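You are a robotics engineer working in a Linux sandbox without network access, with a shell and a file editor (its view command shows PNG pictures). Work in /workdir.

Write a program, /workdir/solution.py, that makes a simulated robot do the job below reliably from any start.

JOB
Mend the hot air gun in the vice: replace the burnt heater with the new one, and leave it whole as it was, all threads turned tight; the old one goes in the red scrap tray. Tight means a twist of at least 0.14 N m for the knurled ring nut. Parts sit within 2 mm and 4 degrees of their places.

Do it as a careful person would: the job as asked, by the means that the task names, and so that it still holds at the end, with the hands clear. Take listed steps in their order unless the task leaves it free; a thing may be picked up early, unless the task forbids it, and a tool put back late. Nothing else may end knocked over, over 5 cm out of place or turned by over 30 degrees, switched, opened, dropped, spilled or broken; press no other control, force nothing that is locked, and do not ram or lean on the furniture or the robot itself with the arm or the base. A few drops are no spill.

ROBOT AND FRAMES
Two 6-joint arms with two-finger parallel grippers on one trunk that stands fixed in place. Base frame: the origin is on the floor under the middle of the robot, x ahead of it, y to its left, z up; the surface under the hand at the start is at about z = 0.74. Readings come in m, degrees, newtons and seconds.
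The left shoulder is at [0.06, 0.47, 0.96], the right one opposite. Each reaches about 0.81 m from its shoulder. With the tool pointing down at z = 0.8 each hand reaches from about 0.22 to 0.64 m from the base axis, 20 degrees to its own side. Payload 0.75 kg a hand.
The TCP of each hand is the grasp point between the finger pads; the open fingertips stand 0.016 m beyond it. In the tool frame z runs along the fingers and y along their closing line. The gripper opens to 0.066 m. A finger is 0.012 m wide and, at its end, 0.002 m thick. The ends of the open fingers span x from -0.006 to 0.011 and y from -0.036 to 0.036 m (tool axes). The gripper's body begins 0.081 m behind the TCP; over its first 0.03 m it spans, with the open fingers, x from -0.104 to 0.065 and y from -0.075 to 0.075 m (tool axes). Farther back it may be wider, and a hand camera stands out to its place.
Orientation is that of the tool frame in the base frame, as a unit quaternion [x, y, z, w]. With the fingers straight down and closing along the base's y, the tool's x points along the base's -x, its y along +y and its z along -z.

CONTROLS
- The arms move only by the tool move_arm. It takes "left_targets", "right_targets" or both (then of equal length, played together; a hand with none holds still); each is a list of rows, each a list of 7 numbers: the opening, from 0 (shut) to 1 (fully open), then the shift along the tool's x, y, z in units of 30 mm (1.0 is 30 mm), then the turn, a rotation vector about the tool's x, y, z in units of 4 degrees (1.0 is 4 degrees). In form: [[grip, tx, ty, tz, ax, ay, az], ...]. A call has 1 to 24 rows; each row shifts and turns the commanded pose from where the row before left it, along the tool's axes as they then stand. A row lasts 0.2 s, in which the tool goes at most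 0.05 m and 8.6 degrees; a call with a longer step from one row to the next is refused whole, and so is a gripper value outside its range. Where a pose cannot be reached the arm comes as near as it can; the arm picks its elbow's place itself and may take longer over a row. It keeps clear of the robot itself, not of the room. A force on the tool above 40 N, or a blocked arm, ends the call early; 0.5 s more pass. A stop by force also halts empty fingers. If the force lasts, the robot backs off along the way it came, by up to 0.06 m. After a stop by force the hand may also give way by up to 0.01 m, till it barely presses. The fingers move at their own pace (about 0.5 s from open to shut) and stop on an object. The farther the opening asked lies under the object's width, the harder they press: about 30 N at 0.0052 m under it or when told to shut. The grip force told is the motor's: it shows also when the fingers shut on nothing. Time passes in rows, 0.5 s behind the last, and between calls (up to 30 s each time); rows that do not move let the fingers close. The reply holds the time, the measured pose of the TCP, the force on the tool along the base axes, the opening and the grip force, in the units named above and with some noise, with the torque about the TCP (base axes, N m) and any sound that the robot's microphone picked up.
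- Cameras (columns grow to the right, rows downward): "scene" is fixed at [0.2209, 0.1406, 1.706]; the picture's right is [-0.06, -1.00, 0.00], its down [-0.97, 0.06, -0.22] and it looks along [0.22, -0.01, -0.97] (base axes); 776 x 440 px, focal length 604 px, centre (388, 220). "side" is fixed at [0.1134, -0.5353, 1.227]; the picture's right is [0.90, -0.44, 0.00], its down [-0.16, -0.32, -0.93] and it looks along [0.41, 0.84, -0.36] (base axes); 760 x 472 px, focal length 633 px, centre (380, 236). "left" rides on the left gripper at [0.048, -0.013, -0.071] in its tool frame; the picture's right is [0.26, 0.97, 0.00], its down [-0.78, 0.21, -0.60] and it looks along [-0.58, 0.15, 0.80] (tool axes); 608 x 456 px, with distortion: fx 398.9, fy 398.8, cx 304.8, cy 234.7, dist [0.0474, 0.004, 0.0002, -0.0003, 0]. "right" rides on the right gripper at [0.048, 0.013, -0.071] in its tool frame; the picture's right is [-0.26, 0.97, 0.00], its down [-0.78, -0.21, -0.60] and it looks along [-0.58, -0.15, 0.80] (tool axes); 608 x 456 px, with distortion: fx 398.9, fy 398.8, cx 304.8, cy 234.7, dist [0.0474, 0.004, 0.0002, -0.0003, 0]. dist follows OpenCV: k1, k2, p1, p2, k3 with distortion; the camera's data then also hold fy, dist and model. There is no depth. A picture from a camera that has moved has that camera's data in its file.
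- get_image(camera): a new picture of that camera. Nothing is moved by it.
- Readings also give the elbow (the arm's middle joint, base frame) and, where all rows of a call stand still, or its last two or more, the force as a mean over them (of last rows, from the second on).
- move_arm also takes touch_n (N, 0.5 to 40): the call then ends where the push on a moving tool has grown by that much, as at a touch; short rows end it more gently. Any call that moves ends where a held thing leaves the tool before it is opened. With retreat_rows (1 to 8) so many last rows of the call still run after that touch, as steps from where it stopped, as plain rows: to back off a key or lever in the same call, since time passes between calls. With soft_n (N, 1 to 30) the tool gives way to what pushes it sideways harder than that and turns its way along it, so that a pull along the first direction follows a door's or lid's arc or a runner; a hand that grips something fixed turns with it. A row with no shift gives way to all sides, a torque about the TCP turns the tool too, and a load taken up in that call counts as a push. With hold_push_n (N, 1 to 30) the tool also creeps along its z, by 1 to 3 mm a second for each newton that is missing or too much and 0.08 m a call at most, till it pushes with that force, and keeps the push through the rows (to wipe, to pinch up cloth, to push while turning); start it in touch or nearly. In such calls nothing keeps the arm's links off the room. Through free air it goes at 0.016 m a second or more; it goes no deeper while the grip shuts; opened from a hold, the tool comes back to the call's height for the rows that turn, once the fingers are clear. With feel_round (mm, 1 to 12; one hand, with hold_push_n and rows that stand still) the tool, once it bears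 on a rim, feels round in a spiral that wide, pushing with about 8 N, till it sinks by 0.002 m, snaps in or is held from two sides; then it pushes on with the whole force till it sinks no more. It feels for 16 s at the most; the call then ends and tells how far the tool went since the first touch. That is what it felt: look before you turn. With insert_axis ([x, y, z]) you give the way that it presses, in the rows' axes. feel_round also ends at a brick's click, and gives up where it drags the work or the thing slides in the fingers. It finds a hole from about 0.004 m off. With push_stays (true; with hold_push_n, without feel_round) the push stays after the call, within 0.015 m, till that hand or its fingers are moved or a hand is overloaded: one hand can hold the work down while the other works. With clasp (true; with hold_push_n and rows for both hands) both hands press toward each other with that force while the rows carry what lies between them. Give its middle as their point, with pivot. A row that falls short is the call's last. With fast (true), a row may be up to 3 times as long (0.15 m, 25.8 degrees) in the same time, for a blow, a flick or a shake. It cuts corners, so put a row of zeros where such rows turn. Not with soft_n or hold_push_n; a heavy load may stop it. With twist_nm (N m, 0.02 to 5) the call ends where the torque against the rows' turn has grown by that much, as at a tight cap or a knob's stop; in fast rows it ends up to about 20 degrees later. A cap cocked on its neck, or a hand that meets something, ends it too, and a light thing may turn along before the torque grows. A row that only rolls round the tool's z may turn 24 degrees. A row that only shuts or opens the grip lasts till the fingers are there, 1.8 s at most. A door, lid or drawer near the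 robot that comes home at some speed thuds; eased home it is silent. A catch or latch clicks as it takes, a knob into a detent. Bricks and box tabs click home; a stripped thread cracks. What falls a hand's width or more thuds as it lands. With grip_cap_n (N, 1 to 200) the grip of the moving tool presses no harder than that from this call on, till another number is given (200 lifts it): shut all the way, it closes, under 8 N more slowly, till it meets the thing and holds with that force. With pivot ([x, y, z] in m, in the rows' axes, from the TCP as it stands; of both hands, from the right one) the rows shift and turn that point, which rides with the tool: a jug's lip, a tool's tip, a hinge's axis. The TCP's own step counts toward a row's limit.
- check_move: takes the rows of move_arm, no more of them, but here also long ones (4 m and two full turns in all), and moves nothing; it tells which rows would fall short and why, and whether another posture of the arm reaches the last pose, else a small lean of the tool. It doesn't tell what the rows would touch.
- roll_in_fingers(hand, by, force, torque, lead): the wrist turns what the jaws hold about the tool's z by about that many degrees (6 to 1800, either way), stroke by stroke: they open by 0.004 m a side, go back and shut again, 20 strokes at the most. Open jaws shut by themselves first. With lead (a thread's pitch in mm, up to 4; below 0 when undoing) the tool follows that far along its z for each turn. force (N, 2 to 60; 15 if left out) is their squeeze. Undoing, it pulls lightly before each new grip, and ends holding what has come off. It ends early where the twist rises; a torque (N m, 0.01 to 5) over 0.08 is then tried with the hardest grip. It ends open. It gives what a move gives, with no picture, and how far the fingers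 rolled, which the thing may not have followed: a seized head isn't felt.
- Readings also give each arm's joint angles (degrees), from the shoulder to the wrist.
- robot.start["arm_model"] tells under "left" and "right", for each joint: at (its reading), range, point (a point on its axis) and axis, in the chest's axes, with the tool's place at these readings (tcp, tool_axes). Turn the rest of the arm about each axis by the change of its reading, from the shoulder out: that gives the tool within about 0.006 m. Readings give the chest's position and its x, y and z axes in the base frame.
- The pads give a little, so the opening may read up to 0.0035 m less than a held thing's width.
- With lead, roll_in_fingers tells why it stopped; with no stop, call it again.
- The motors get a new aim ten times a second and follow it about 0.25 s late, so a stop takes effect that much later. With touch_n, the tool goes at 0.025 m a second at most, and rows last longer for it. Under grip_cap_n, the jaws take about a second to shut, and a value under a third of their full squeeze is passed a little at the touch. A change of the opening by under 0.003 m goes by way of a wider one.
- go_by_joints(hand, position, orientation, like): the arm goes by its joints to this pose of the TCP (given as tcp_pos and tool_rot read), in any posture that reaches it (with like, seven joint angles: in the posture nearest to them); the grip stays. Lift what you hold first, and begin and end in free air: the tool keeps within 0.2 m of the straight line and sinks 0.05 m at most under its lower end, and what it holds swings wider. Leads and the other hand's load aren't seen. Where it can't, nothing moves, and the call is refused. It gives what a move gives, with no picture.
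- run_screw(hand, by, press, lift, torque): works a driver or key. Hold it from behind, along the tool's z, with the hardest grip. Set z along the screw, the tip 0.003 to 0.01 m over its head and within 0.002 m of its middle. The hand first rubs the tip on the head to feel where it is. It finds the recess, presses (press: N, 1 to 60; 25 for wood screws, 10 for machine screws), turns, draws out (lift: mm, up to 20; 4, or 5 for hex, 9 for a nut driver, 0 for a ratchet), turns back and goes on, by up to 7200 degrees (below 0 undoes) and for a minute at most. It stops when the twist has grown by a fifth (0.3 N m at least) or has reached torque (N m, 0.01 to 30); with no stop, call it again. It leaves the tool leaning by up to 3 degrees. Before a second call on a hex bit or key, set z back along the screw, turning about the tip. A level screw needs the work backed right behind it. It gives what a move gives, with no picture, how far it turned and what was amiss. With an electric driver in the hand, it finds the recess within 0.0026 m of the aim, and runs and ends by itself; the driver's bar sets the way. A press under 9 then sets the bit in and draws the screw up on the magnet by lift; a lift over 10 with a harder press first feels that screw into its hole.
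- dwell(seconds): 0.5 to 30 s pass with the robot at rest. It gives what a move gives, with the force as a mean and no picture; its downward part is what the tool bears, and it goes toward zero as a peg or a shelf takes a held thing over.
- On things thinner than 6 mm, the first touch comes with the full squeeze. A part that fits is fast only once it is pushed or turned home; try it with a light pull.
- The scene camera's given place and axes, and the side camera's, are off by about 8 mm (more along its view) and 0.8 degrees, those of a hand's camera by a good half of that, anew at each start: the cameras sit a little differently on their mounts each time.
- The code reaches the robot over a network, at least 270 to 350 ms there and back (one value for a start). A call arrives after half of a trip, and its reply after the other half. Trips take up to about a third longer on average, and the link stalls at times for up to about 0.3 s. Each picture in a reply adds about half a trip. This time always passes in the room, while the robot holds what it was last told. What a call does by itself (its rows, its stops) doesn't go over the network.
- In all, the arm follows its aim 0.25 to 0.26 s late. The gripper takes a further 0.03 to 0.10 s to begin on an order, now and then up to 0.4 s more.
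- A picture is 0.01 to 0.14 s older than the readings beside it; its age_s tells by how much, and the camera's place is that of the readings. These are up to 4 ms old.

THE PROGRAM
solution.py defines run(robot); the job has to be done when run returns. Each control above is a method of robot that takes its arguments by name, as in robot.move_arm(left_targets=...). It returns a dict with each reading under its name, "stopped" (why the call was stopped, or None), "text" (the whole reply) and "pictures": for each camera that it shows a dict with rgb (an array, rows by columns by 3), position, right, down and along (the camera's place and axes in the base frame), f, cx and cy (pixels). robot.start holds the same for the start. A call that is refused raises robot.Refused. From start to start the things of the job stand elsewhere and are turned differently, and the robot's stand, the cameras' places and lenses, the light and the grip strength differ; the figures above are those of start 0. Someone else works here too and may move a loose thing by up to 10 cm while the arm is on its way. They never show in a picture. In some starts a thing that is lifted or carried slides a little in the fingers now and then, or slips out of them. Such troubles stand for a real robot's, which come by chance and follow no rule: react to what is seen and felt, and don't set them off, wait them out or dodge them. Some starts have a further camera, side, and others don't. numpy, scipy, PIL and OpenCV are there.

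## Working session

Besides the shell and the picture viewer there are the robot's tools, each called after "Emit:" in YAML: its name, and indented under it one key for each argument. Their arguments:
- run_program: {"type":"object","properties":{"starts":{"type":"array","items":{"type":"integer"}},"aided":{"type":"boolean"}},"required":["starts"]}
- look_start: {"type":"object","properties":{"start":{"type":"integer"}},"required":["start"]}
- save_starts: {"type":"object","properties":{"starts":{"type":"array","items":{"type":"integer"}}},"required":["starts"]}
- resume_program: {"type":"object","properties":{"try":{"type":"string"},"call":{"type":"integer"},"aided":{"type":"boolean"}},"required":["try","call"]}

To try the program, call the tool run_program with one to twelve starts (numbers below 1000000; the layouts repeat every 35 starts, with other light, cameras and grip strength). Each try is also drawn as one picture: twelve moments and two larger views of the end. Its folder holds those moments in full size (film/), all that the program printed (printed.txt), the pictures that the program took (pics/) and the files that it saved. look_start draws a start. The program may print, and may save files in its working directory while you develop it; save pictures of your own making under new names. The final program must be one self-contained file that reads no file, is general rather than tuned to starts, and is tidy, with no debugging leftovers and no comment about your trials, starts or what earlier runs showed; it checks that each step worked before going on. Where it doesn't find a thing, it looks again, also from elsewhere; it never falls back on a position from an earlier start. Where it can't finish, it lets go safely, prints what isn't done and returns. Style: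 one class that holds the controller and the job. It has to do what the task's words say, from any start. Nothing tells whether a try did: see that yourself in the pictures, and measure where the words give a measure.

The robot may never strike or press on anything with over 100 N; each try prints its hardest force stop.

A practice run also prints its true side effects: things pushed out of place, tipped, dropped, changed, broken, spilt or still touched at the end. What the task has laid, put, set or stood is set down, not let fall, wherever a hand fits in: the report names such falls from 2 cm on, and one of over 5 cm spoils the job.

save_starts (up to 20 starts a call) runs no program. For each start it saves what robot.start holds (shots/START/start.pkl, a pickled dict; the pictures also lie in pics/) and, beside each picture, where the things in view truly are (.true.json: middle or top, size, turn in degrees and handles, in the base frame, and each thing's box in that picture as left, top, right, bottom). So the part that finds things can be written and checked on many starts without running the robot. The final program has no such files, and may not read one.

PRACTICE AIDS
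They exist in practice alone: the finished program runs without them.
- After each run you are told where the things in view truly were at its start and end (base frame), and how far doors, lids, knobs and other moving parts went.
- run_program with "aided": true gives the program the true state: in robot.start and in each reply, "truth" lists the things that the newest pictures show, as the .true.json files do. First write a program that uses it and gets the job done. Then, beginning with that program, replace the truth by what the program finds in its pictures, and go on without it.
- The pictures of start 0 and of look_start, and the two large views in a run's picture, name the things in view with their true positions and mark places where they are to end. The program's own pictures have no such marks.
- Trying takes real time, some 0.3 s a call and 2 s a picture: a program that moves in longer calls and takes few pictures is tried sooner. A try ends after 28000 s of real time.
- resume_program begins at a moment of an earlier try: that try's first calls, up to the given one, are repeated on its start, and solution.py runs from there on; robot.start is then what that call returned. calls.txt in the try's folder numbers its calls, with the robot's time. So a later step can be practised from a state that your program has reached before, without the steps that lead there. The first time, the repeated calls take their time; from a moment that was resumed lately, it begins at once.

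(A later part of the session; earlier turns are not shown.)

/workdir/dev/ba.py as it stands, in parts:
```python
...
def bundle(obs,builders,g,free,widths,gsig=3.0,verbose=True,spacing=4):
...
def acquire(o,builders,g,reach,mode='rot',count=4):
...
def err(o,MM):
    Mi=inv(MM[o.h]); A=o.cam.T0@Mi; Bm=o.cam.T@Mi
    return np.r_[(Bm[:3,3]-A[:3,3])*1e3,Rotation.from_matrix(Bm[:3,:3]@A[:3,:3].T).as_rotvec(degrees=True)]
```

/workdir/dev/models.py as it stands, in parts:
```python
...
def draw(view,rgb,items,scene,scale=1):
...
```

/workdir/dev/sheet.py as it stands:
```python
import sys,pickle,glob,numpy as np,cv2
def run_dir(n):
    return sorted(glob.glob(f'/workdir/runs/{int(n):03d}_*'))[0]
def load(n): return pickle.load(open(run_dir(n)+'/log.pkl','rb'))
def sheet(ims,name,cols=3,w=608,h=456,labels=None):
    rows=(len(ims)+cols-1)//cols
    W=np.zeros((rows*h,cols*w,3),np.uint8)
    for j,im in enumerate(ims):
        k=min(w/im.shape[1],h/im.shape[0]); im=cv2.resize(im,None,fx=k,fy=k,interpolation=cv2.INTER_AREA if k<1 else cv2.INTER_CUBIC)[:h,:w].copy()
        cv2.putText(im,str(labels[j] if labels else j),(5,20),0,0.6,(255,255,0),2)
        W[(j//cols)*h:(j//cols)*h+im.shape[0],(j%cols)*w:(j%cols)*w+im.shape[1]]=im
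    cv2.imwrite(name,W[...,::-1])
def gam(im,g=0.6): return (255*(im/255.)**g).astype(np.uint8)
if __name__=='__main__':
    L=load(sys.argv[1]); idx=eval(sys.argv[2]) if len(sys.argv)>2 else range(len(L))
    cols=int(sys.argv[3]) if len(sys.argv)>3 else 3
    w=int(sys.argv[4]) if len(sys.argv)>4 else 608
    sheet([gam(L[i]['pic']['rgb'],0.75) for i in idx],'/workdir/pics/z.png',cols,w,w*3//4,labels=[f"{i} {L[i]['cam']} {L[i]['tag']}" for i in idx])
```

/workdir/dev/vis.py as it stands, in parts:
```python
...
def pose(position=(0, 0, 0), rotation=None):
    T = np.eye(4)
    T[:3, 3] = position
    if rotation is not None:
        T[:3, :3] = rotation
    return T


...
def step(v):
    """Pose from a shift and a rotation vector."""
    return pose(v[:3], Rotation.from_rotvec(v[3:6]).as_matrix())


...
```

View /workdir/pics/z.png

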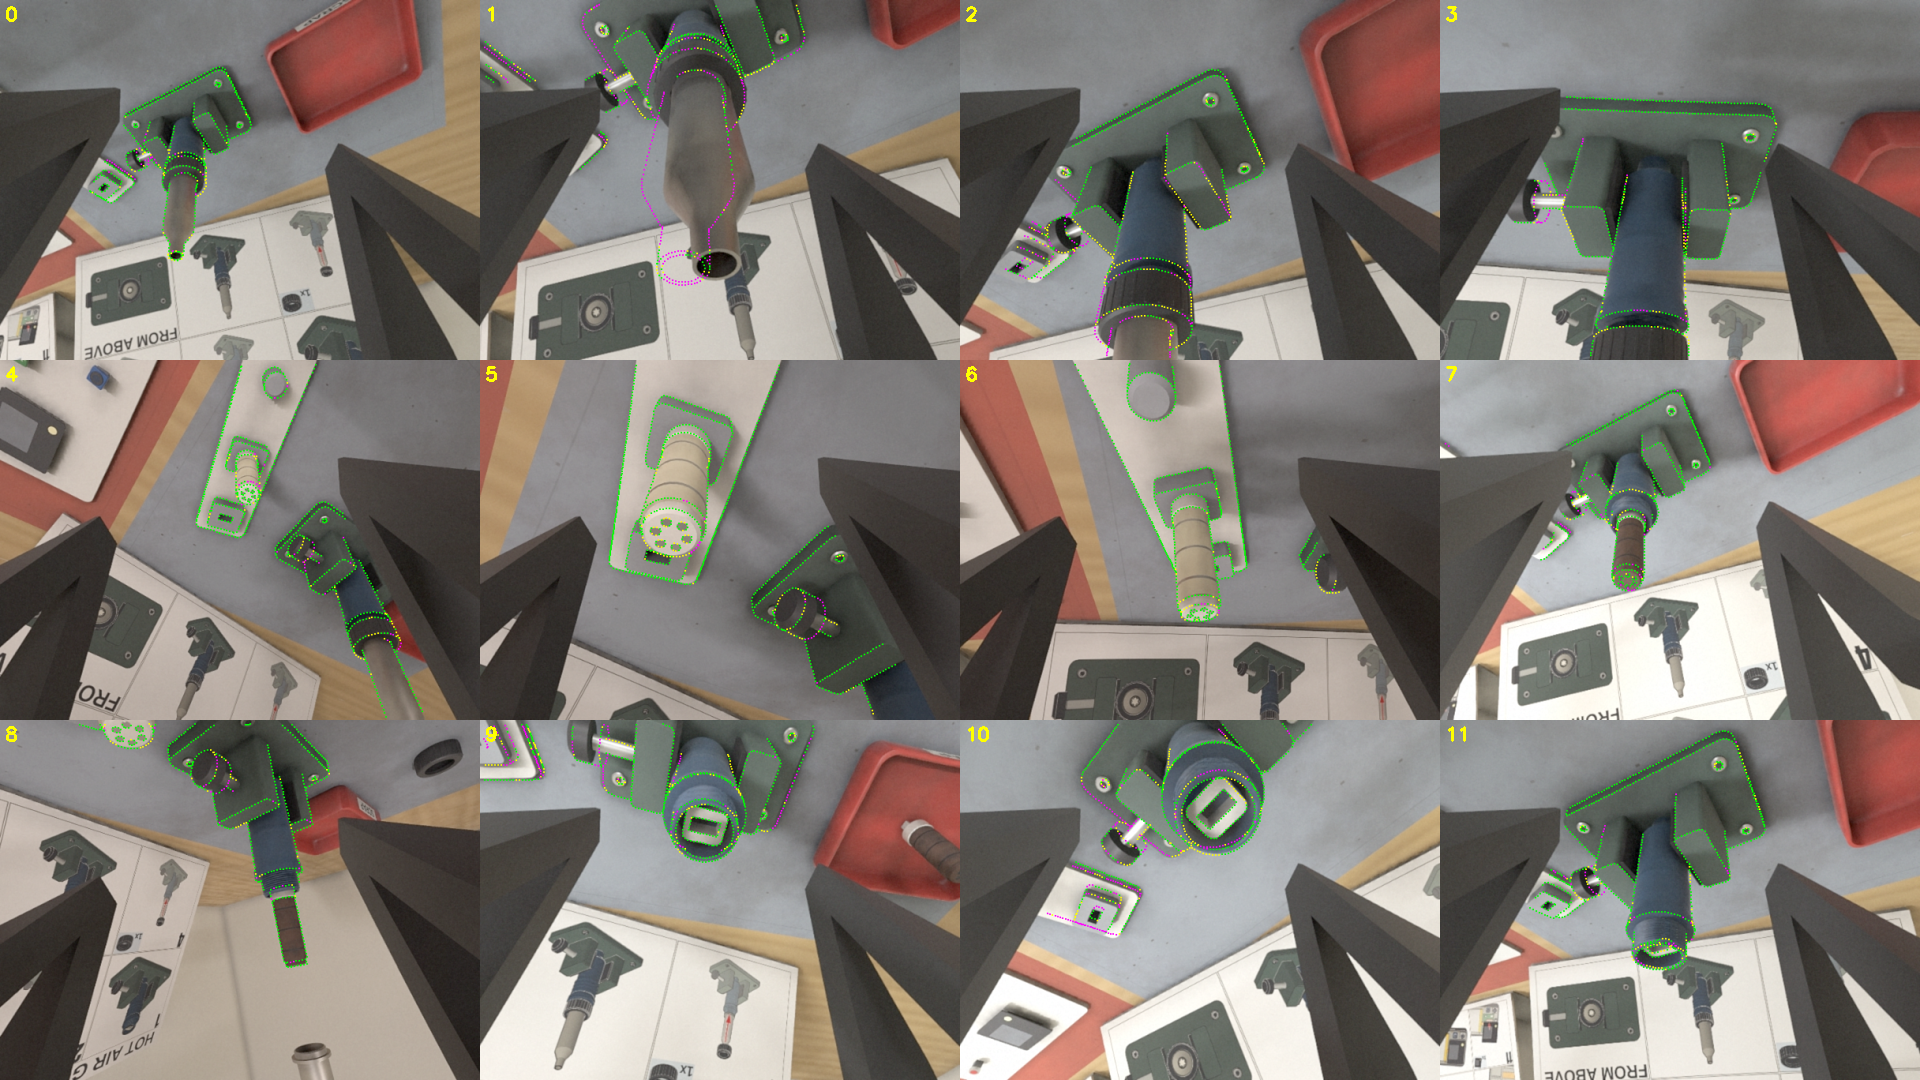

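```bash
cd /workdir/dev; cat > geo2.py <<'E'
from ba import *
import __main__
obs,S,Hh,Hb,Tt,MM=pickle.load(open('obs1.pkl','rb')); g=pickle.load(open('g1.pkl','rb'))
B=dict(vice=vice,socket=socket,nut=nut,tube=tube,heater=heater,stand=stand)
g.update(sr=4.3,sh=.6,si=2,sz=2.4,sy0=-50,sy1=50,by0=-62,by1=62,bz=10,c0=95,c1=97.2,ui=11.6,k0=59,k1=69)
Tt.T=Tt.T0.copy()
for o in obs:
    if o.h=='left':
        A=o.cam.T0@inv(MM['left']); A=pose(A[:3,3]+[.0025,-.001,.001],step(np.radians([0,0,0,4.1,-3.3,.4]))[:3,:3]@A[:3,:3])
        o.cam.T=A@MM['left']; acquire(o,B,g,24)
fr=[k for k in g if k not in('t3','ur','u1','fr','f0','f1','px','py','cz','wr','ax','ay','e0','h0')]
bundle(obs,B,g,fr,[2,2,2,1.5,1.5,1,1,1,1,1,1],verbose=1,gsig=1)
for o in obs:
    if o.h=='left': print(o.name,np.array(o.q),err(o,MM),o.l['last'][o.h+'_joint angles'])
print(Hh.T[:3,3]*1e3,Hb.T[:3,3]*1e3,S.T[:3,3]*1e3)
pickle.dump(g,open('g2.pkl','wb'));pickle.dump((obs,S,Hh,Hb,Tt,MM),open('obs2.pkl','wb'))
D=lambda k,s=2:draw(obs[k].view,obs[k].rgb,obs[k].scene[:len(obs[k].items)],obs[k].scene,s)
sheet([D(3)[:684,150:1062],D(24)[:684,150:1062],D(22,3)[100:784,500:1412],D(9)[228:,150:1062]],'/workdir/pics/z.png',2,912,684)
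E
time python3 geo2.py
```

```text
inl 0.7588035562935602 rms 0.5180619146740127
bx=38.26(0.07) by0=-62.19(0.12) by1=62.31(0.13) bz=9.37(0.14) br=8.16(0.29) sx=26.19(0.08) sy0=-50.31(0.14) sy1=50.34(0.15) sr=4.25(0.07) sh=2.03(0.18) si=1.83(0.10) sz=2.74(0.25) jx=22.13(0.08) ja0=18.74(0.08) ja1=36.72(0.09) jb0=-36.67(0.09) jb1=-18.81(0.09) jz=55.60(0.11) jr=3.05(0.23) kz=36.03(0.14) kr=10.87(0.08) k0=60.65(0.12) k1=68.21(0.15) rr=3.85(0.09) hr=16.87(0.12) hr0=15.29(0.13) cr=18.23(0.04) c0=96.54(0.27) c1=97.19(0.13) nr=13.84(0.06) n1=111.34(0.21) ni=11.71(0.06) skz=106.41(0.23) skx=7.56(0.09) sky=8.55(0.09) slx=3.23(0.08) sly=6.23(0.12) u0=102.74(0.14) ui=11.55(0.06) tr=11.17(0.04) t1=171.75(0.19) t2=183.72(0.23) zr=4.71(0.04) zi=3.78(0.06) pz=8.30(0.26) wz=17.33(0.22) er=8.56(0.04) ez=62.68(0.14) cr_=7.56(0.06) oR=4.00(0.08) orr=1.28(0.06) az=5.69(0.13) ar=6.15(0.44) qx=13.00(0.08) qy=15.02(0.07) qz=16.66(0.16) qr=3.11(0.30) q2=60.06(0.13) gx=-60.11(0.14) gr=8.04(0.06) gz=23.94(0.26)
4.0 [0.78 0.72 0.79 0.72] [ 3.86  1.08  1.97  3.9  -3.12  0.33] [43.6, 12.0, 0.0, 85.9, 0.1, 81.9, 3.2]
4.1 [0.8  0.69 0.78 0.58] [ 3.02 -0.15  1.5   3.91 -3.12  0.45] [43.0, 24.9, 0.0, 71.0, 0.0, 84.3, 3.1]
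4.2 [0.77 0.65 0.68 0.57 0.71] [ 1.95 -1.76  1.93  3.98 -3.15  1.22] [42.8, 40.1, 0.0, 48.3, -0.2, 91.8, 2.9]
4.3 [0.77 0.65 0.78 0.55] [ 1.71 -1.58  0.73  3.86 -3.24  0.21] [42.7, 41.0, 0.0, 57.9, 0.1, 81.3, 2.7]
4.4 [0.78 0.61 0.82 0.56] [ 1.68 -2.07  0.23  3.83 -3.23 -0.1 ] [42.9, 42.3, 0.0, 60.7, 0.3, 77.4, 2.9]
4.5 [0.77 0.64 0.75 0.68 0.7 ] [ 2.25 -1.85  0.41  3.68 -3.18  0.32] [42.6, 40.9, 0.0, 58.2, 0.2, 80.9, -37.5]
4.6 [0.78 0.61 0.77 0.71] [ 1.6  -1.72  0.78  4.08 -3.02  0.2 ] [42.7, 40.9, 0.0, 58.2, -0.1, 80.8, 42.9]
4.8 [0.78 0.69 0.78 0.69] [ 3.04 -0.13  1.08  3.8  -3.11 -0.02] [43.2, 23.5, 0.0, 78.5, -0.2, 78.1, 3.3]
4.9 [0.78 0.7  0.84 0.76] [ 1.65 -1.5   0.35  3.53 -2.8  -1.27] [43.1, 30.5, 0.0, 87.4, 0.1, 62.3, 3.4]
4.11 [0.75 0.74] [ 0.6  -4.59  1.75  2.55 -2.52 -1.73] [49.8, 31.3, 0.0, 93.8, -8.7, 47.5, 44.3]
4.12 [0.76 0.71 0.8  0.76 0.74] [-0.49 -1.8  -1.15  3.55 -2.08 -1.32] [36.0, 24.8, 0.0, 95.0, 7.0, 53.1, -37.8]
4.13 [0.76 0.68 0.79 0.71] [ 3.03  2.02  0.52  3.72 -2.46 -0.25] [37.5, -5.3, 0.0, 110.7, 1.0, 64.0, -1.9]
5.0 [0.78 0.64 0.82 0.67] [ 1.42 -1.99  0.95  3.72 -3.18 -0.25] [42.7, 43.3, 0.0, 62.0, -0.2, 74.7, 2.8]
8.11 [0.78 0.68 0.61] [ 3.33 -0.39  1.42  3.9  -3.11  0.08] [43.2, 23.3, 0.0, 77.3, 0.0, 79.9, 3.2]
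8.12 [0.8  0.74 0.69] [ 1.88 -1.28  0.7   4.05 -2.88  0.76] [42.7, 40.4, 0.0, 52.6, 0.1, 87.9, 42.6]
9.6 [0.75 0.76 0.68] [ 2.2  -1.47  0.97  3.92 -2.75  0.12] [43.4, 39.4, 0.0, 61.1, 0.1, 79.6, 43.2]
9.7 [0.77 0.75 0.7 ] [ 1.38 -1.14 -1.24  4.64 -2.6   0.57] [39.0, 55.6, 0.0, 38.0, 6.4, 95.1, 39.3]
9.8 [0.76 0.69 0.72] [ 1.74 -2.23  0.88  3.76 -3.19  0.11] [44.0, 44.4, 0.0, 56.6, 0.0, 79.1, -16.2]
9.9 [0.78 0.65 0.78] [-0.37 -3.61  0.73  2.81 -2.32 -1.54] [44.7, 19.0, 0.0, 103.1, -2.0, 42.9, 6.0]
[420.85 -43.36 748.61] [454.96 105.   839.07] [420.81 -43.42 740.  ]
real	0m12.261s
user	0m12.100s
sys	0m0.472s
```

View /workdir/pics/z.png

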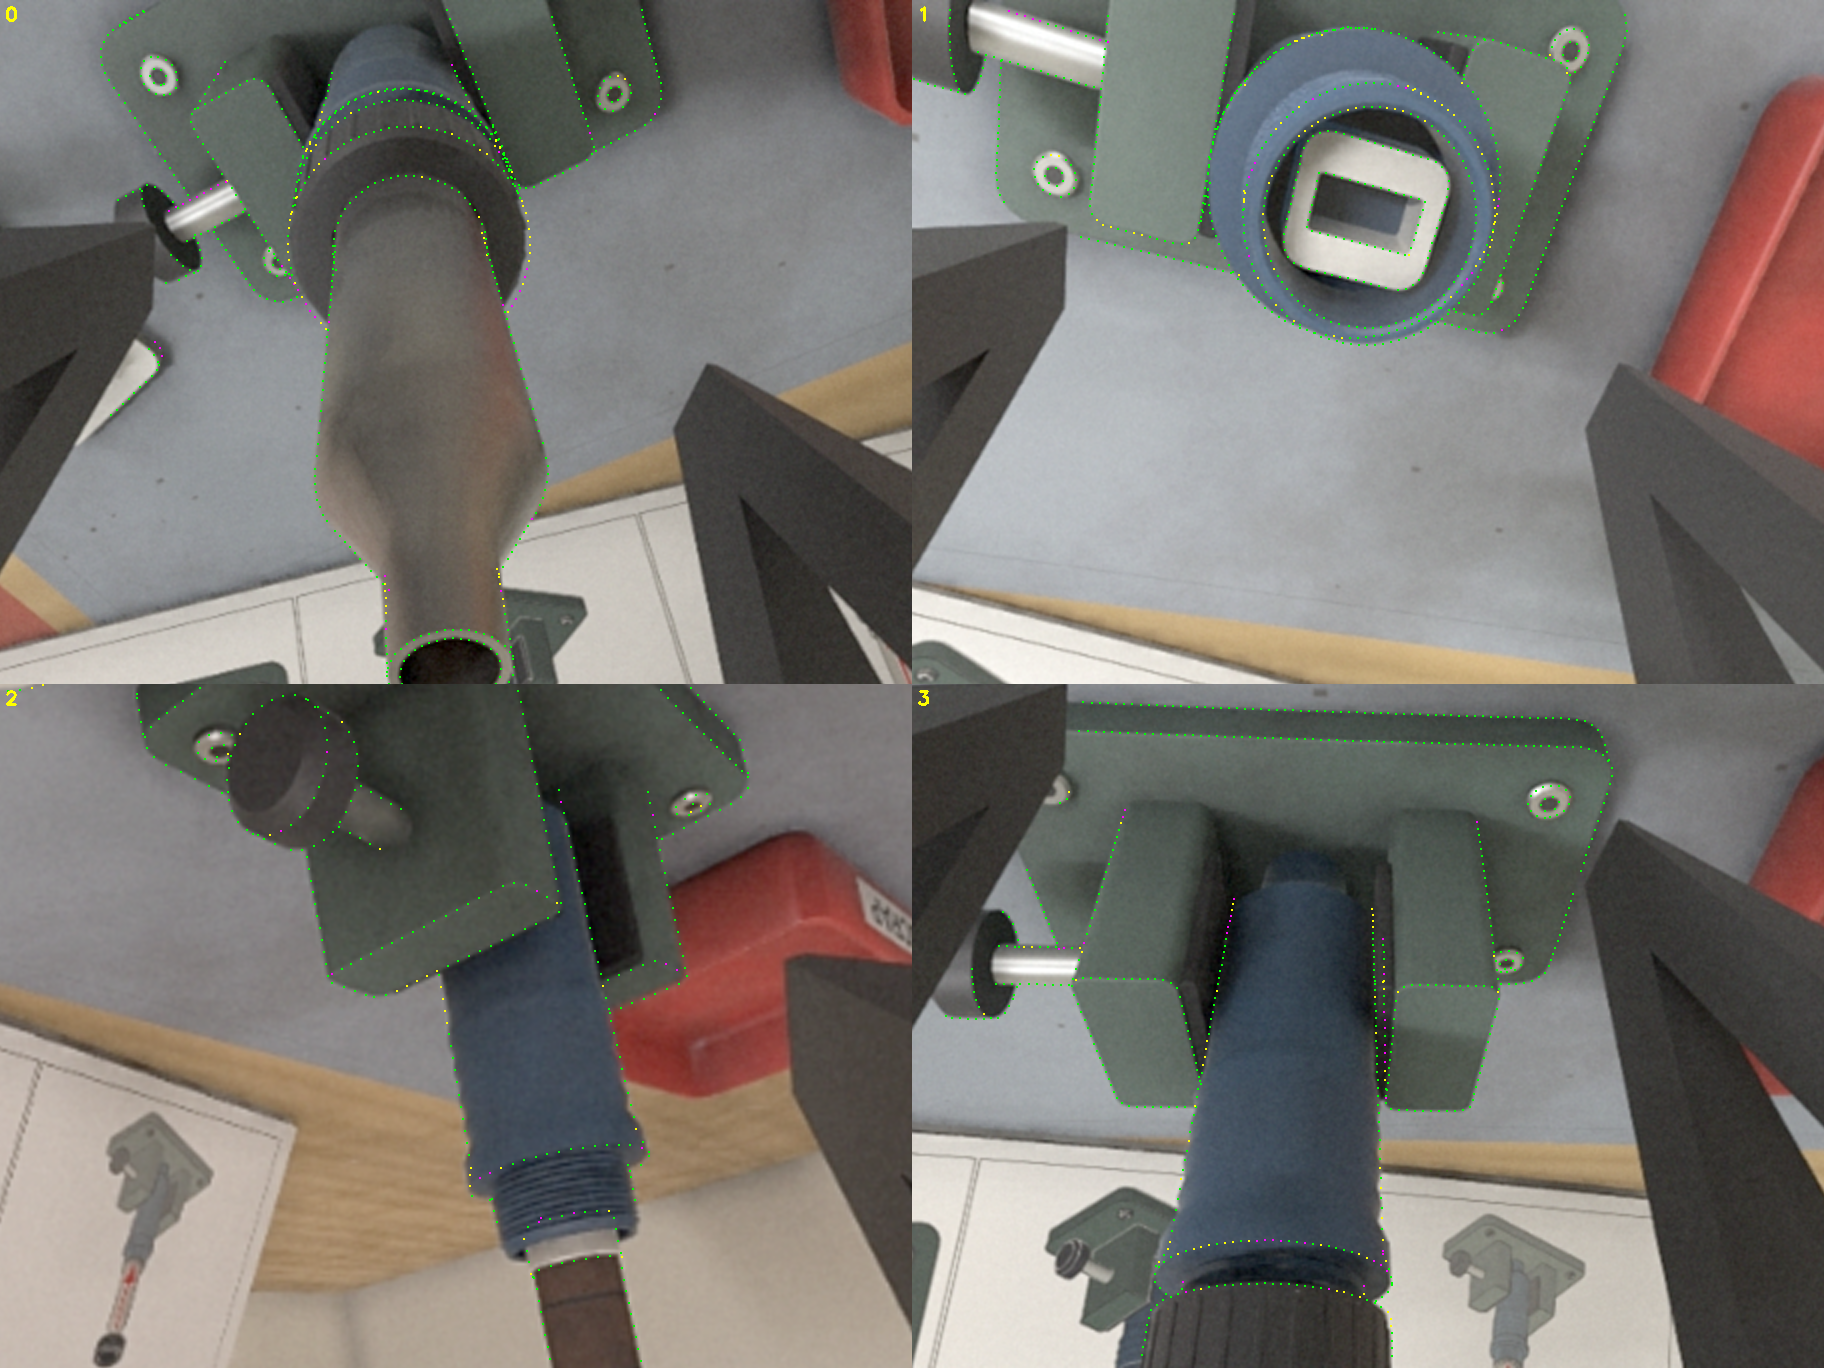

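```bash
cd /workdir; ls; ls dev; wc -l dev/*.py; cat dev/lib.py
```

```text
dev
pics
runs
shots
solution.py
start0
tab.py
__pycache__
ba.py
f1.pkl
f2.pkl
fing0.py
fing1.py
fing2.py
g1.pkl
g2.pkl
geo1.py
geo2.py
lib.py
models.py
obs1.pkl
obs2.pkl
rect.py
sheet.py
vis.py
   83 dev/ba.py
   21 dev/fing0.py
    8 dev/fing1.py
   23 dev/fing2.py
   34 dev/geo1.py
   18 dev/geo2.py
   68 dev/lib.py
   48 dev/models.py
   32 dev/rect.py
   18 dev/sheet.py
  222 dev/vis.py
  575 total
import numpy as np, os, pickle, time
from scipy.spatial.transform import Rotation as Rot
np.set_printoptions(suppress=True,linewidth=200)
def orient(heading, tilt, roll=0):
    R0=np.array([[-1,0,0],[0,1,0],[0,0,-1.]])
    return (Rot.from_euler('z',heading,degrees=True)*Rot.from_euler('y',-tilt,degrees=True)).as_matrix()@R0@Rot.from_euler('z',roll,degrees=True).as_matrix()
class C:
    def __init__(s,robot):
        s.r=robot; s.last=robot.start; s.log=[]
        s.cmd={h:s.pose(h) for h in ('left','right')}
        s.g={h:min(1,s.last[h+'_finger_gap']/0.0659) for h in ('left','right')}
        s.truth=robot.start.get('truth')
    def pose(s,h):
        return np.array(s.last[h+'_tcp_pos']),Rot.from_quat(s.last[h+'_tool_rot']).as_matrix()
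    def T(s,n):
        for t in s.truth:
            if t['name']==n: return t
    def move(s,h,p,R,step=0.03,rstep=7,still=0,v=True,**kw):
        p=np.array(p,float)
        p0,R0=s.cmd[h]
        rv=Rot.from_matrix(R0.T@R).as_rotvec()
        n=int(max(1,np.ceil(np.linalg.norm(p-p0)/step),np.ceil(np.degrees(np.linalg.norm(rv))/rstep)))
        rows=[]
        for i in range(n):
            Ri=R0@Rot.from_rotvec(rv*i/n).as_matrix()
            rows.append([s.g[h],*(Ri.T@(p-p0)/n/0.03),*(np.degrees(rv)/n/4)])
        rows+=[[s.g[h],0,0,0,0,0,0]]*still
        for i in range(0,len(rows),24):
            s.last=s.r.move_arm(**{h+'_targets':[[float(x) for x in r] for r in rows[i:i+24]]},**kw)
            if s.last['stopped']: break
        s.cmd[h]=(p,R)
        if v: s.show(h,'move')
    def show(s,h,tag=''):
        p,R=s.cmd[h]
        pm,Rm=s.pose(h)
        print(tag,h,np.round(p,4),'err',np.round((pm-p)*1000,1),np.round(Rot.from_matrix(Rm@R.T).as_rotvec(degrees=True),2),s.last['stopped'],s.last['clock'],s.last[h+'_wrist_force'],s.last[h+'_wrist_torque'],s.last[h+'_finger_gap'],s.last[h+'_grasp_force'])
    def settle(s,h,p,R,n=4,**kw):
        p=np.array(p,float)
        s.move(h,p,R,v=False,**kw)
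        for i in range(n):
            pm,Rm=s.pose(h)
            if np.linalg.norm(pm-p)<0.001: break
            pc,Rc=s.cmd[h]
            s.move(h,pc+(p-pm),R@Rm.T@Rc,v=False)
        pm,Rm=s.pose(h)
        print('settle',h,np.round(p,4),i,np.round((pm-p)*1000,1),np.round(Rot.from_matrix(Rm@R.T).as_rotvec(degrees=True),2),s.last[h+'_joint angles'])
    def grip(s,h,g,**kw):
        s.g[h]=g; s.move(h,*s.cmd[h],**kw)
    def pic(s,c,tag=''):
        r=s.r.get_image(camera=c)
        s.truth=r.get('truth',s.truth)
        s.log.append(dict(cam=c,tag=tag,pic=r['pictures'][c],truth=r.get('truth'),last={k:v for k,v in s.last.items() if k not in('pictures','truth','text')}))
        return r['pictures'][c]
    def save(s): pickle.dump(s.log,open('log.pkl','wb'))
    def roll(c,a,dz=0,h='left',v=False,**kw):
        n=int(np.ceil(abs(a)/20))
        rows=[[c.g[h],0,0,-dz/n/0.03,0,0,a/n/4]]*n
        c.last=c.r.move_arm(**{h+'_targets':rows},**kw)
        p,R=c.cmd[h]; c.cmd[h]=(p-R[:,2]*dz,R@Rot.from_euler('z',a,degrees=True).as_matrix())
        if v: c.show(h,f'roll {a}')
    def tr(c,*names):
        o=[]
        for t in c.truth:
            if any(n in t['name'] for n in names) and 'centre' in t: o.append(f"{t['name']} {t['centre']} y{t['yaw']:.0f} t{t['tilt']} {t['foot_top_z']}")
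        print(' | '.join(o))
    def extra(c):
        e=[l for l in c.last['text'].split('\n') if not l.startswith(('right','chest','left','clock'))]
        if e: print(e)
```

```bash
cd /workdir; cat dev/vis.py; cat dev/models.py
```

```text
from types import SimpleNamespace as Record

import cv2
import numpy as np
from scipy.spatial.transform import Rotation


def pose(position=(0, 0, 0), rotation=None):
    T = np.eye(4)
    T[:3, 3] = position
    if rotation is not None:
        T[:3, :3] = rotation
    return T


def turn(axes, degrees):
    return Rotation.from_euler(axes, degrees, degrees=True).as_matrix()


def step(v):
    """Pose from a shift and a rotation vector."""
    return pose(v[:3], Rotation.from_rotvec(v[3:6]).as_matrix())


def unstep(T):
    return np.r_[T[:3, 3], Rotation.from_matrix(T[:3, :3]).as_rotvec()]


def inv(T):
    return pose(-T[:3, :3].T @ T[:3, 3], T[:3, :3].T)


def apply(T, points):
    return np.asarray(points) @ T[:3, :3].T + T[:3, 3]


def unit(v):
    return v / np.maximum(np.linalg.norm(v, axis=-1, keepdims=True), 1e-12)


def loft(rings, marks=(), hide=(), solid=True):
    """Mesh through convex rings (mm). Rings in marks always show, those in hide never."""
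    rings = np.asarray(rings, float) / 1000
    m, k = rings.shape[:2]
    nxt = np.roll(rings, -1, 1)
    side = unit(np.cross(nxt[1:] - rings[:-1], rings[1:] - nxt[:-1]))
    cap = unit(np.cross(rings[0], nxt[0]).sum(0))
    normals = np.concatenate([np.tile(-cap, (1, k, 1)), side, np.tile(cap, (1, k, 1))])
    n1 = np.concatenate([normals[:-1], np.roll(side, 1, 1)]).reshape(-1, 3)
    n2 = np.concatenate([normals[1:], side]).reshape(-1, 3)
    ring = np.repeat(np.r_[np.arange(m), np.full(m - 1, -1)], k)
    convex = np.r_[(np.cross(normals[:-1], normals[1:]) * (nxt - rings)).sum(-1).ravel() < 1e-9,
                   np.ones((m - 1) * k, bool)]
    sharp = ((n1 * n2).sum(1) < 0.5) & convex | np.isin(ring, marks)
    keep = ~np.isin(ring, hide)
    blocks = []
    for i in range(m - 1 if solid else 0):
        lo, hi = rings[i, 0] @ cap, rings[i + 1, 0] @ cap
        if hi - lo > 1e-3:
            n = side[i, ::max(1, k // 20)]
            d = (n * rings[i, ::max(1, k // 20)]).sum(1)
            blocks.append(np.r_[np.c_[n, d - 4e-4], [[*cap, hi], [*-cap, -lo]]])
    return Record(a=np.concatenate([rings, rings[:-1]]).reshape(-1, 3)[keep],
                  b=np.concatenate([nxt, rings[1:]]).reshape(-1, 3)[keep],
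                  n1=n1[keep], n2=n2[keep], sharp=sharp[keep], blocks=blocks)


def lathe(profile, at=(0, 0, 0), rotation=np.eye(3), sides=40, **options):
    """Turned part from (radius, height) pairs in mm."""
    t = np.arange(sides) * 2 * np.pi / sides
    rings = [np.c_[r * np.cos(t), r * np.sin(t), np.full(sides, z)] for r, z in profile]
    return loft(np.array(rings) @ rotation.T + at, **options)


def slab(x, y, z, radius, **options):
    """Block over the given ranges in mm, its upright edges rounded."""
    outline = []
    for i, (cx, cy) in enumerate([(x[1] - radius, y[1] - radius), (x[0] + radius, y[1] - radius),
                                  (x[0] + radius, y[0] + radius), (x[1] - radius, y[0] + radius)]):
        t = (i + np.linspace(0, 1, 5 if radius > 0.5 else 2)) * np.pi / 2
        outline += list(np.c_[cx + radius * np.cos(t), cy + radius * np.sin(t)])
    return loft([np.c_[outline, np.full(len(outline), h)] for h in z], **options)


def join(*meshes):
    fields = {key: np.concatenate([getattr(m, key) for m in meshes]) for key in ("a", "b", "n1", "n2", "sharp")}
    return Record(blocks=[block for m in meshes for block in m.blocks], **fields)


def make_view(picture):
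    rgb = picture["rgb"].astype(np.float32)
    smooth = cv2.GaussianBlur(rgb, (0, 0), 0.9)
    grey = smooth.mean(2)
    gain = 100 / np.percentile(grey, 80)
    tones = gain * np.dstack([grey, 1.2 * (smooth[..., 0] - smooth[..., 2]),
                              1.8 * (smooth[..., 1] - (smooth[..., 0] + smooth[..., 2]) / 2)])
    tones[..., 1:] = cv2.GaussianBlur(tones[..., 1:], (0, 0), 0.7)
    axes = np.c_[picture["right"], picture["down"], picture["along"]]
    return Record(rgb=smooth, tones=tones.astype(np.float32), size=np.array(grey.shape[::-1]),
                  told=pose(picture["position"], Rotation.from_matrix(axes).as_matrix()),
                  f=np.array([picture["f"], picture.get("fy", picture["f"])]),
                  c=np.array([picture["cx"], picture["cy"]]), k=np.array(picture.get("dist", [0, 0]))[:2])


def project(view, points):
    """Pixels of points given in the camera's frame."""
    xy = points[..., :2] / np.maximum(points[..., 2:], 1e-3)
    r2 = np.minimum((xy ** 2).sum(-1, keepdims=True), 4)
    return xy * (1 + view.k[0] * r2 + view.k[1] * r2 ** 2) * view.f + view.c


def rays(view, pixels):
    bent = (np.asarray(pixels, float) - view.c) / view.f
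    xy = bent
    for _ in range(4):
        r2 = (xy ** 2).sum(-1, keepdims=True)
        xy = bent / (1 + view.k[0] * r2 + view.k[1] * r2 ** 2)
    return np.concatenate([xy, np.ones_like(xy[..., :1])], -1)


def hidden(points, scene):
    """Which points (camera frame) lie behind a block of the (mesh, pose) pairs."""
    out = np.zeros(len(points), bool)
    reach = 1 - 8e-4 / np.linalg.norm(points, axis=1)
    for mesh, T in scene:
        eye = inv(T)[:3, 3]
        lines = points @ T[:3, :3]
        for block in mesh.blocks:
            rate = lines @ block[:, :3].T
            t = (block[:, 3] - block[:, :3] @ eye) / np.where(abs(rate) < 1e-12, 1e-12, rate)
            enter = np.where(rate < 0, t, 0).max(1)
            leave = np.where(rate >= 0, t, np.inf).min(1)
            out |= (enter < leave) & (enter < reach)
    return out


def edge_points(view, mesh, T, scene, spacing=4.0):
    """Visible edge points of a mesh at T (camera frame), with their edges' directions."""
    to_eye = inv(T)[:3, 3] - mesh.a
    front1, front2 = (mesh.n1 * to_eye).sum(1) > 0, (mesh.n2 * to_eye).sum(1) > 0
    outline = front1 != front2
    a, b = apply(T, mesh.a), apply(T, mesh.b)
    index = np.flatnonzero((outline | front1 & mesh.sharp) & (a[:, 2] > 0.01) & (b[:, 2] > 0.01))
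    length = np.minimum(np.linalg.norm(project(view, a[index]) - project(view, b[index]), axis=1), 900)
    ends = np.cumsum(length)
    marks = np.arange(spacing / 2, ends[-1] if len(ends) else 0, spacing)
    j = np.searchsorted(ends, marks)
    edge, share = index[j], (1 - (ends[j] - marks) / length[j])[:, None]
    points = a[edge] + share * (b[edge] - a[edge])
    pixels = project(view, points)
    ok = ((pixels > 4) & (pixels < view.size - 5)).all(1)
    ok[ok] = ~hidden(points[ok], scene)
    edge, share = edge[ok], share[ok]
    return Record(at=mesh.a[edge] + share * (mesh.b[edge] - mesh.a[edge]), edge=edge, share=share,
                  along=unit(mesh.b[edge] - mesh.a[edge]), outline=outline[edge])


def edge_normals(view, marks, T):
    points = apply(T, marks.at)
    pixels = project(view, points)
    tangent = unit(project(view, points + 1e-4 * marks.along @ T[:3, :3].T) - pixels)
    return pixels, tangent[:, ::-1] * [1, -1]


def edge_offers(view, pixels, normals, reach, count=4):
    """The strongest steps in tone along each normal: their offsets and how clear they are."""
    offsets = np.arange(-reach - 2, reach + 3)
    profile = 0
    for side in (-1.3, 0, 1.3):
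        grid = (pixels + side * normals[:, ::-1] * [1, -1])[:, None] + offsets[:, None] * normals[:, None]
        profile = profile + cv2.remap(view.tones, grid.astype(np.float32), None, cv2.INTER_LINEAR,
                                      borderMode=cv2.BORDER_REPLICATE) / 3
    slope = np.linalg.norm(profile[:, 2:] - profile[:, :-2], axis=2) / 2
    low, mid, high = slope[:, :-2], slope[:, 1:-1], slope[:, 2:]
    where = offsets[2:-2] + 0.5 * (high - low) / np.maximum(2 * mid - low - high, 1e-6)
    level = mid / (0.012 * profile[:, 2:-2, 0] + 0.9)
    clear = np.where((mid > low) & (mid >= high), level ** 3 / (1 + level ** 3) * (1 + 0.15 * np.log1p(level)), 0)
    best = np.argsort(-clear, axis=1)[:, :count]
    return np.take_along_axis(where, best, 1).clip(-99, 99), np.take_along_axis(clear, best, 1)


def choose_edges(where, clear, width):
    """Soft choice among the offers: an offset and a weight for each point."""
    weight = clear * np.exp(-0.5 * (where / width) ** 2)
    total = weight.sum(1)
    return (weight * where).sum(1) / (total + 1e-9), total / (total + 0.25)


def edge_rates(view, marks, T, normals):
    """Pixels along the normals for each unit of a step of the body in its own frame."""
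    points = apply(T, marks.at)
    pixels = project(view, points)
    g = np.stack([((project(view, points + 1e-5 * T[:3, i]) - pixels) * normals).sum(1) / 1e-5 for i in range(3)], 1)
    return np.c_[g, np.cross(marks.at, g)]


def edge_maps(view):
    """For eight directions, how near each pixel lies to a clear edge that faces that way."""
    gx, gy = (cv2.Sobel(view.tones, cv2.CV_32F, *order, ksize=3) / 8 for order in ((1, 0), (0, 1)))
    xx, xy, yy = (gx * gx).sum(2), (gx * gy).sum(2), (gy * gy).sum(2)
    level = np.sqrt(xx + yy) / (0.02 * view.tones[..., 0] + 1.5)
    clear = level ** 3 / (1 + level ** 3)
    facing = np.arctan2(2 * xy, xx - yy)
    maps = []
    for i in range(8):
        m = clear * np.maximum(np.cos(facing - i * np.pi / 4), 0) ** 4
        maps.append(cv2.GaussianBlur(cv2.dilate(m.astype(np.float32), np.ones((3, 3))), (0, 0), 2.0)[::2, ::2])
    maps = np.array(maps)
    return maps - 0.7 * maps.mean(0)


def best_shifts(maps, pixels, normals, reach, count):
    """The shifts in the picture that lay the points best on edges, with their scores."""
    r = int(reach // 2)
    padded = np.pad(maps, ((0, 0), (r, r), (r, r)))
    bins = np.round(np.arctan2(normals[:, 1], normals[:, 0]) * 8 / np.pi).astype(int) % 8
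    score = np.zeros((2 * r + 1, 2 * r + 1), np.float32)
    for (x, y), b in zip(np.round(pixels / 2).astype(int), bins):
        score += padded[b, y:y + 2 * r + 1, x:x + 2 * r + 1]
    ys, xs = np.nonzero(score == cv2.dilate(score, np.ones((7, 7))))
    order = np.argsort(-score[ys, xs])[:count]
    return [(2.0 * np.array([xs[i] - r, ys[i] - r]), score[ys[i], xs[i]] / len(pixels)) for i in order]
from vis import *
G0=dict(bx=37,by0=-63,by1=63,bz=10,br=8,sx=26,sy0=-51.5,sy1=51.5,sr=4.2,sh=0.6,si=2.0,sz=1.8,
 jx=25,ja0=19,ja1=35,jb0=-37,jb1=-19,jz=58,jr=3,kz=40,kr=12,k0=56,k1=66,rr=3.5,
 hr=16,h0=18,hr0=15,cr=18,c0=88,c1=94,nr=14,n1=110,ni=11.6,skz=106.5,skx=8,sky=8.5,slx=3,sly=6,
 ur=18,u0=102,u1=117,ui=11.8,
 tr=11,fr=13.5,f0=110,f1=111.5,t1=168,t2=182,zr=4.7,t3=194,zi=3.8)
Y=turn('x',90)
def vice(g):
    g=Record(**g)
    screws=[lathe([(g.sr,g.bz+g.sh-.01),(g.sr,g.bz+g.sh),(g.si,g.bz+g.sz)],(x,y,0),sides=16,marks=(1,2),hide=(0,),solid=False) for x in(-g.sx,g.sx) for y in(g.sy0,g.sy1)]
    return join(slab((-g.bx,g.bx),(g.by0,g.by1),(0,g.bz),g.br),*screws,
      slab((-g.jx,g.jx),(g.ja0,g.ja1),(g.bz,g.jz),g.jr,hide=(0,)),slab((-g.jx,g.jx),(g.jb0,g.jb1),(g.bz,g.jz),g.jr,hide=(0,)),
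      lathe([(g.kr,g.k0),(g.kr,g.k1)],(0,0,g.kz),Y,sides=24),lathe([(g.rr,-g.jb0),(g.rr,g.k0)],(0,0,g.kz),Y,sides=24,hide=(0,1)),
      lathe([(g.hr0,g.h0),(g.hr,g.c0-3),(g.cr,g.c0),(g.cr,g.c1),(g.nr,g.c1+.01),(g.nr,g.skz-.5)],hide=(0,1,4,5)))
def socket(g):
    g=Record(**g)
    return join(lathe([(g.nr,g.skz-.5),(g.nr,g.n1),(g.ni,g.n1+.01)],hide=(0,),marks=(2,),solid=False),
      slab((-g.skx,g.skx),(-g.sky,g.sky),(g.skz-.1,g.skz),3,hide=(0,)),slab((-g.slx,g.slx),(-g.sly,g.sly),(g.skz-.1,g.skz),.05,hide=(0,)))
def nut(g):
    g=Record(**g)
    return lathe([(g.ur,g.u0),(g.ur,g.u1),(g.ui,g.u1+.01)],marks=(2,))
def tube(g):
    g=Record(**g)
    return lathe([(g.fr,g.f0),(g.fr,g.f1),(g.tr,g.f1+.01),(g.tr,g.t1),(g.zr,g.t2),(g.zr,g.t3),(g.zi,g.t3+.01)],marks=(6,),hide=(2,4))
H0=dict(px=2.6,py=5.6,pz=7.5,wr=9,wz=15,er=8.7,ez=62.5,cr_=7.7,cz=66.4,oR=4.6,orr=1.3,
 ax=85,ay=25,az=6,ar=6,qx=13,qy=16,qz=15.8,qr=3,q2=60,gx=-60,gr=9,gz=26,e0=8.4)
def heater(g):
    g=Record(**g)
    holes=[lathe([(g.orr,g.cz-.01),(g.orr,g.cz)],(g.oR*np.sin(a),g.oR*np.cos(a),0),sides=10,hide=(0,),solid=False) for a in np.arange(6)*np.pi/3]
    return join(slab((-g.px,g.px),(-g.py,g.py),(0,g.pz),.05,hide=(1,)),
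      lathe([(g.wr,g.pz),(g.wr,g.wz),(g.er,g.wz+.01),(g.er,g.ez),(g.cr_,g.ez+.01),(g.cr_,g.cz-.4)],marks=(1,),hide=(2,4)),*holes)
def stand(g):
    g=Record(**g)
    return join(slab((-g.ax,g.ax),(-g.ay,g.ay),(0,g.az),g.ar),
      *[slab((x-g.qx,x+g.qx),(-g.qy,g.qy),(g.az,g.qz),g.qr,marks=(0,)) for x in (0,g.q2)],
      slab((g.q2-g.slx,g.q2+g.slx),(-g.sly,g.sly),(g.qz-.1,g.qz),.05,hide=(0,)),
      lathe([(g.gr,g.az),(g.gr,g.gz)],(g.gx,0,0),sides=24))
def draw(view,rgb,items,scene,scale=1):
    im=(255*(rgb/255.)**0.7).astype(np.uint8)
    im=cv2.resize(im,None,fx=scale,fy=scale,interpolation=cv2.INTER_CUBIC)
    for mesh,T in items:
        m=edge_points(view,mesh,T,scene)
        if not len(m.at): continue
        px,n=edge_normals(view,m,T); d,w=choose_edges(*edge_offers(view,px,n,3),1.2)
        for p,ww,dd in zip(px,w,d):
            q=np.round((p+.5)*scale-.5).astype(int)
            im[q[1]:q[1]+2,q[0]:q[0]+2]=(0,255,0) if ww>.4 and abs(dd)<1 else (255,255,0) if ww>.4 else (255,0,255)
    return im
```

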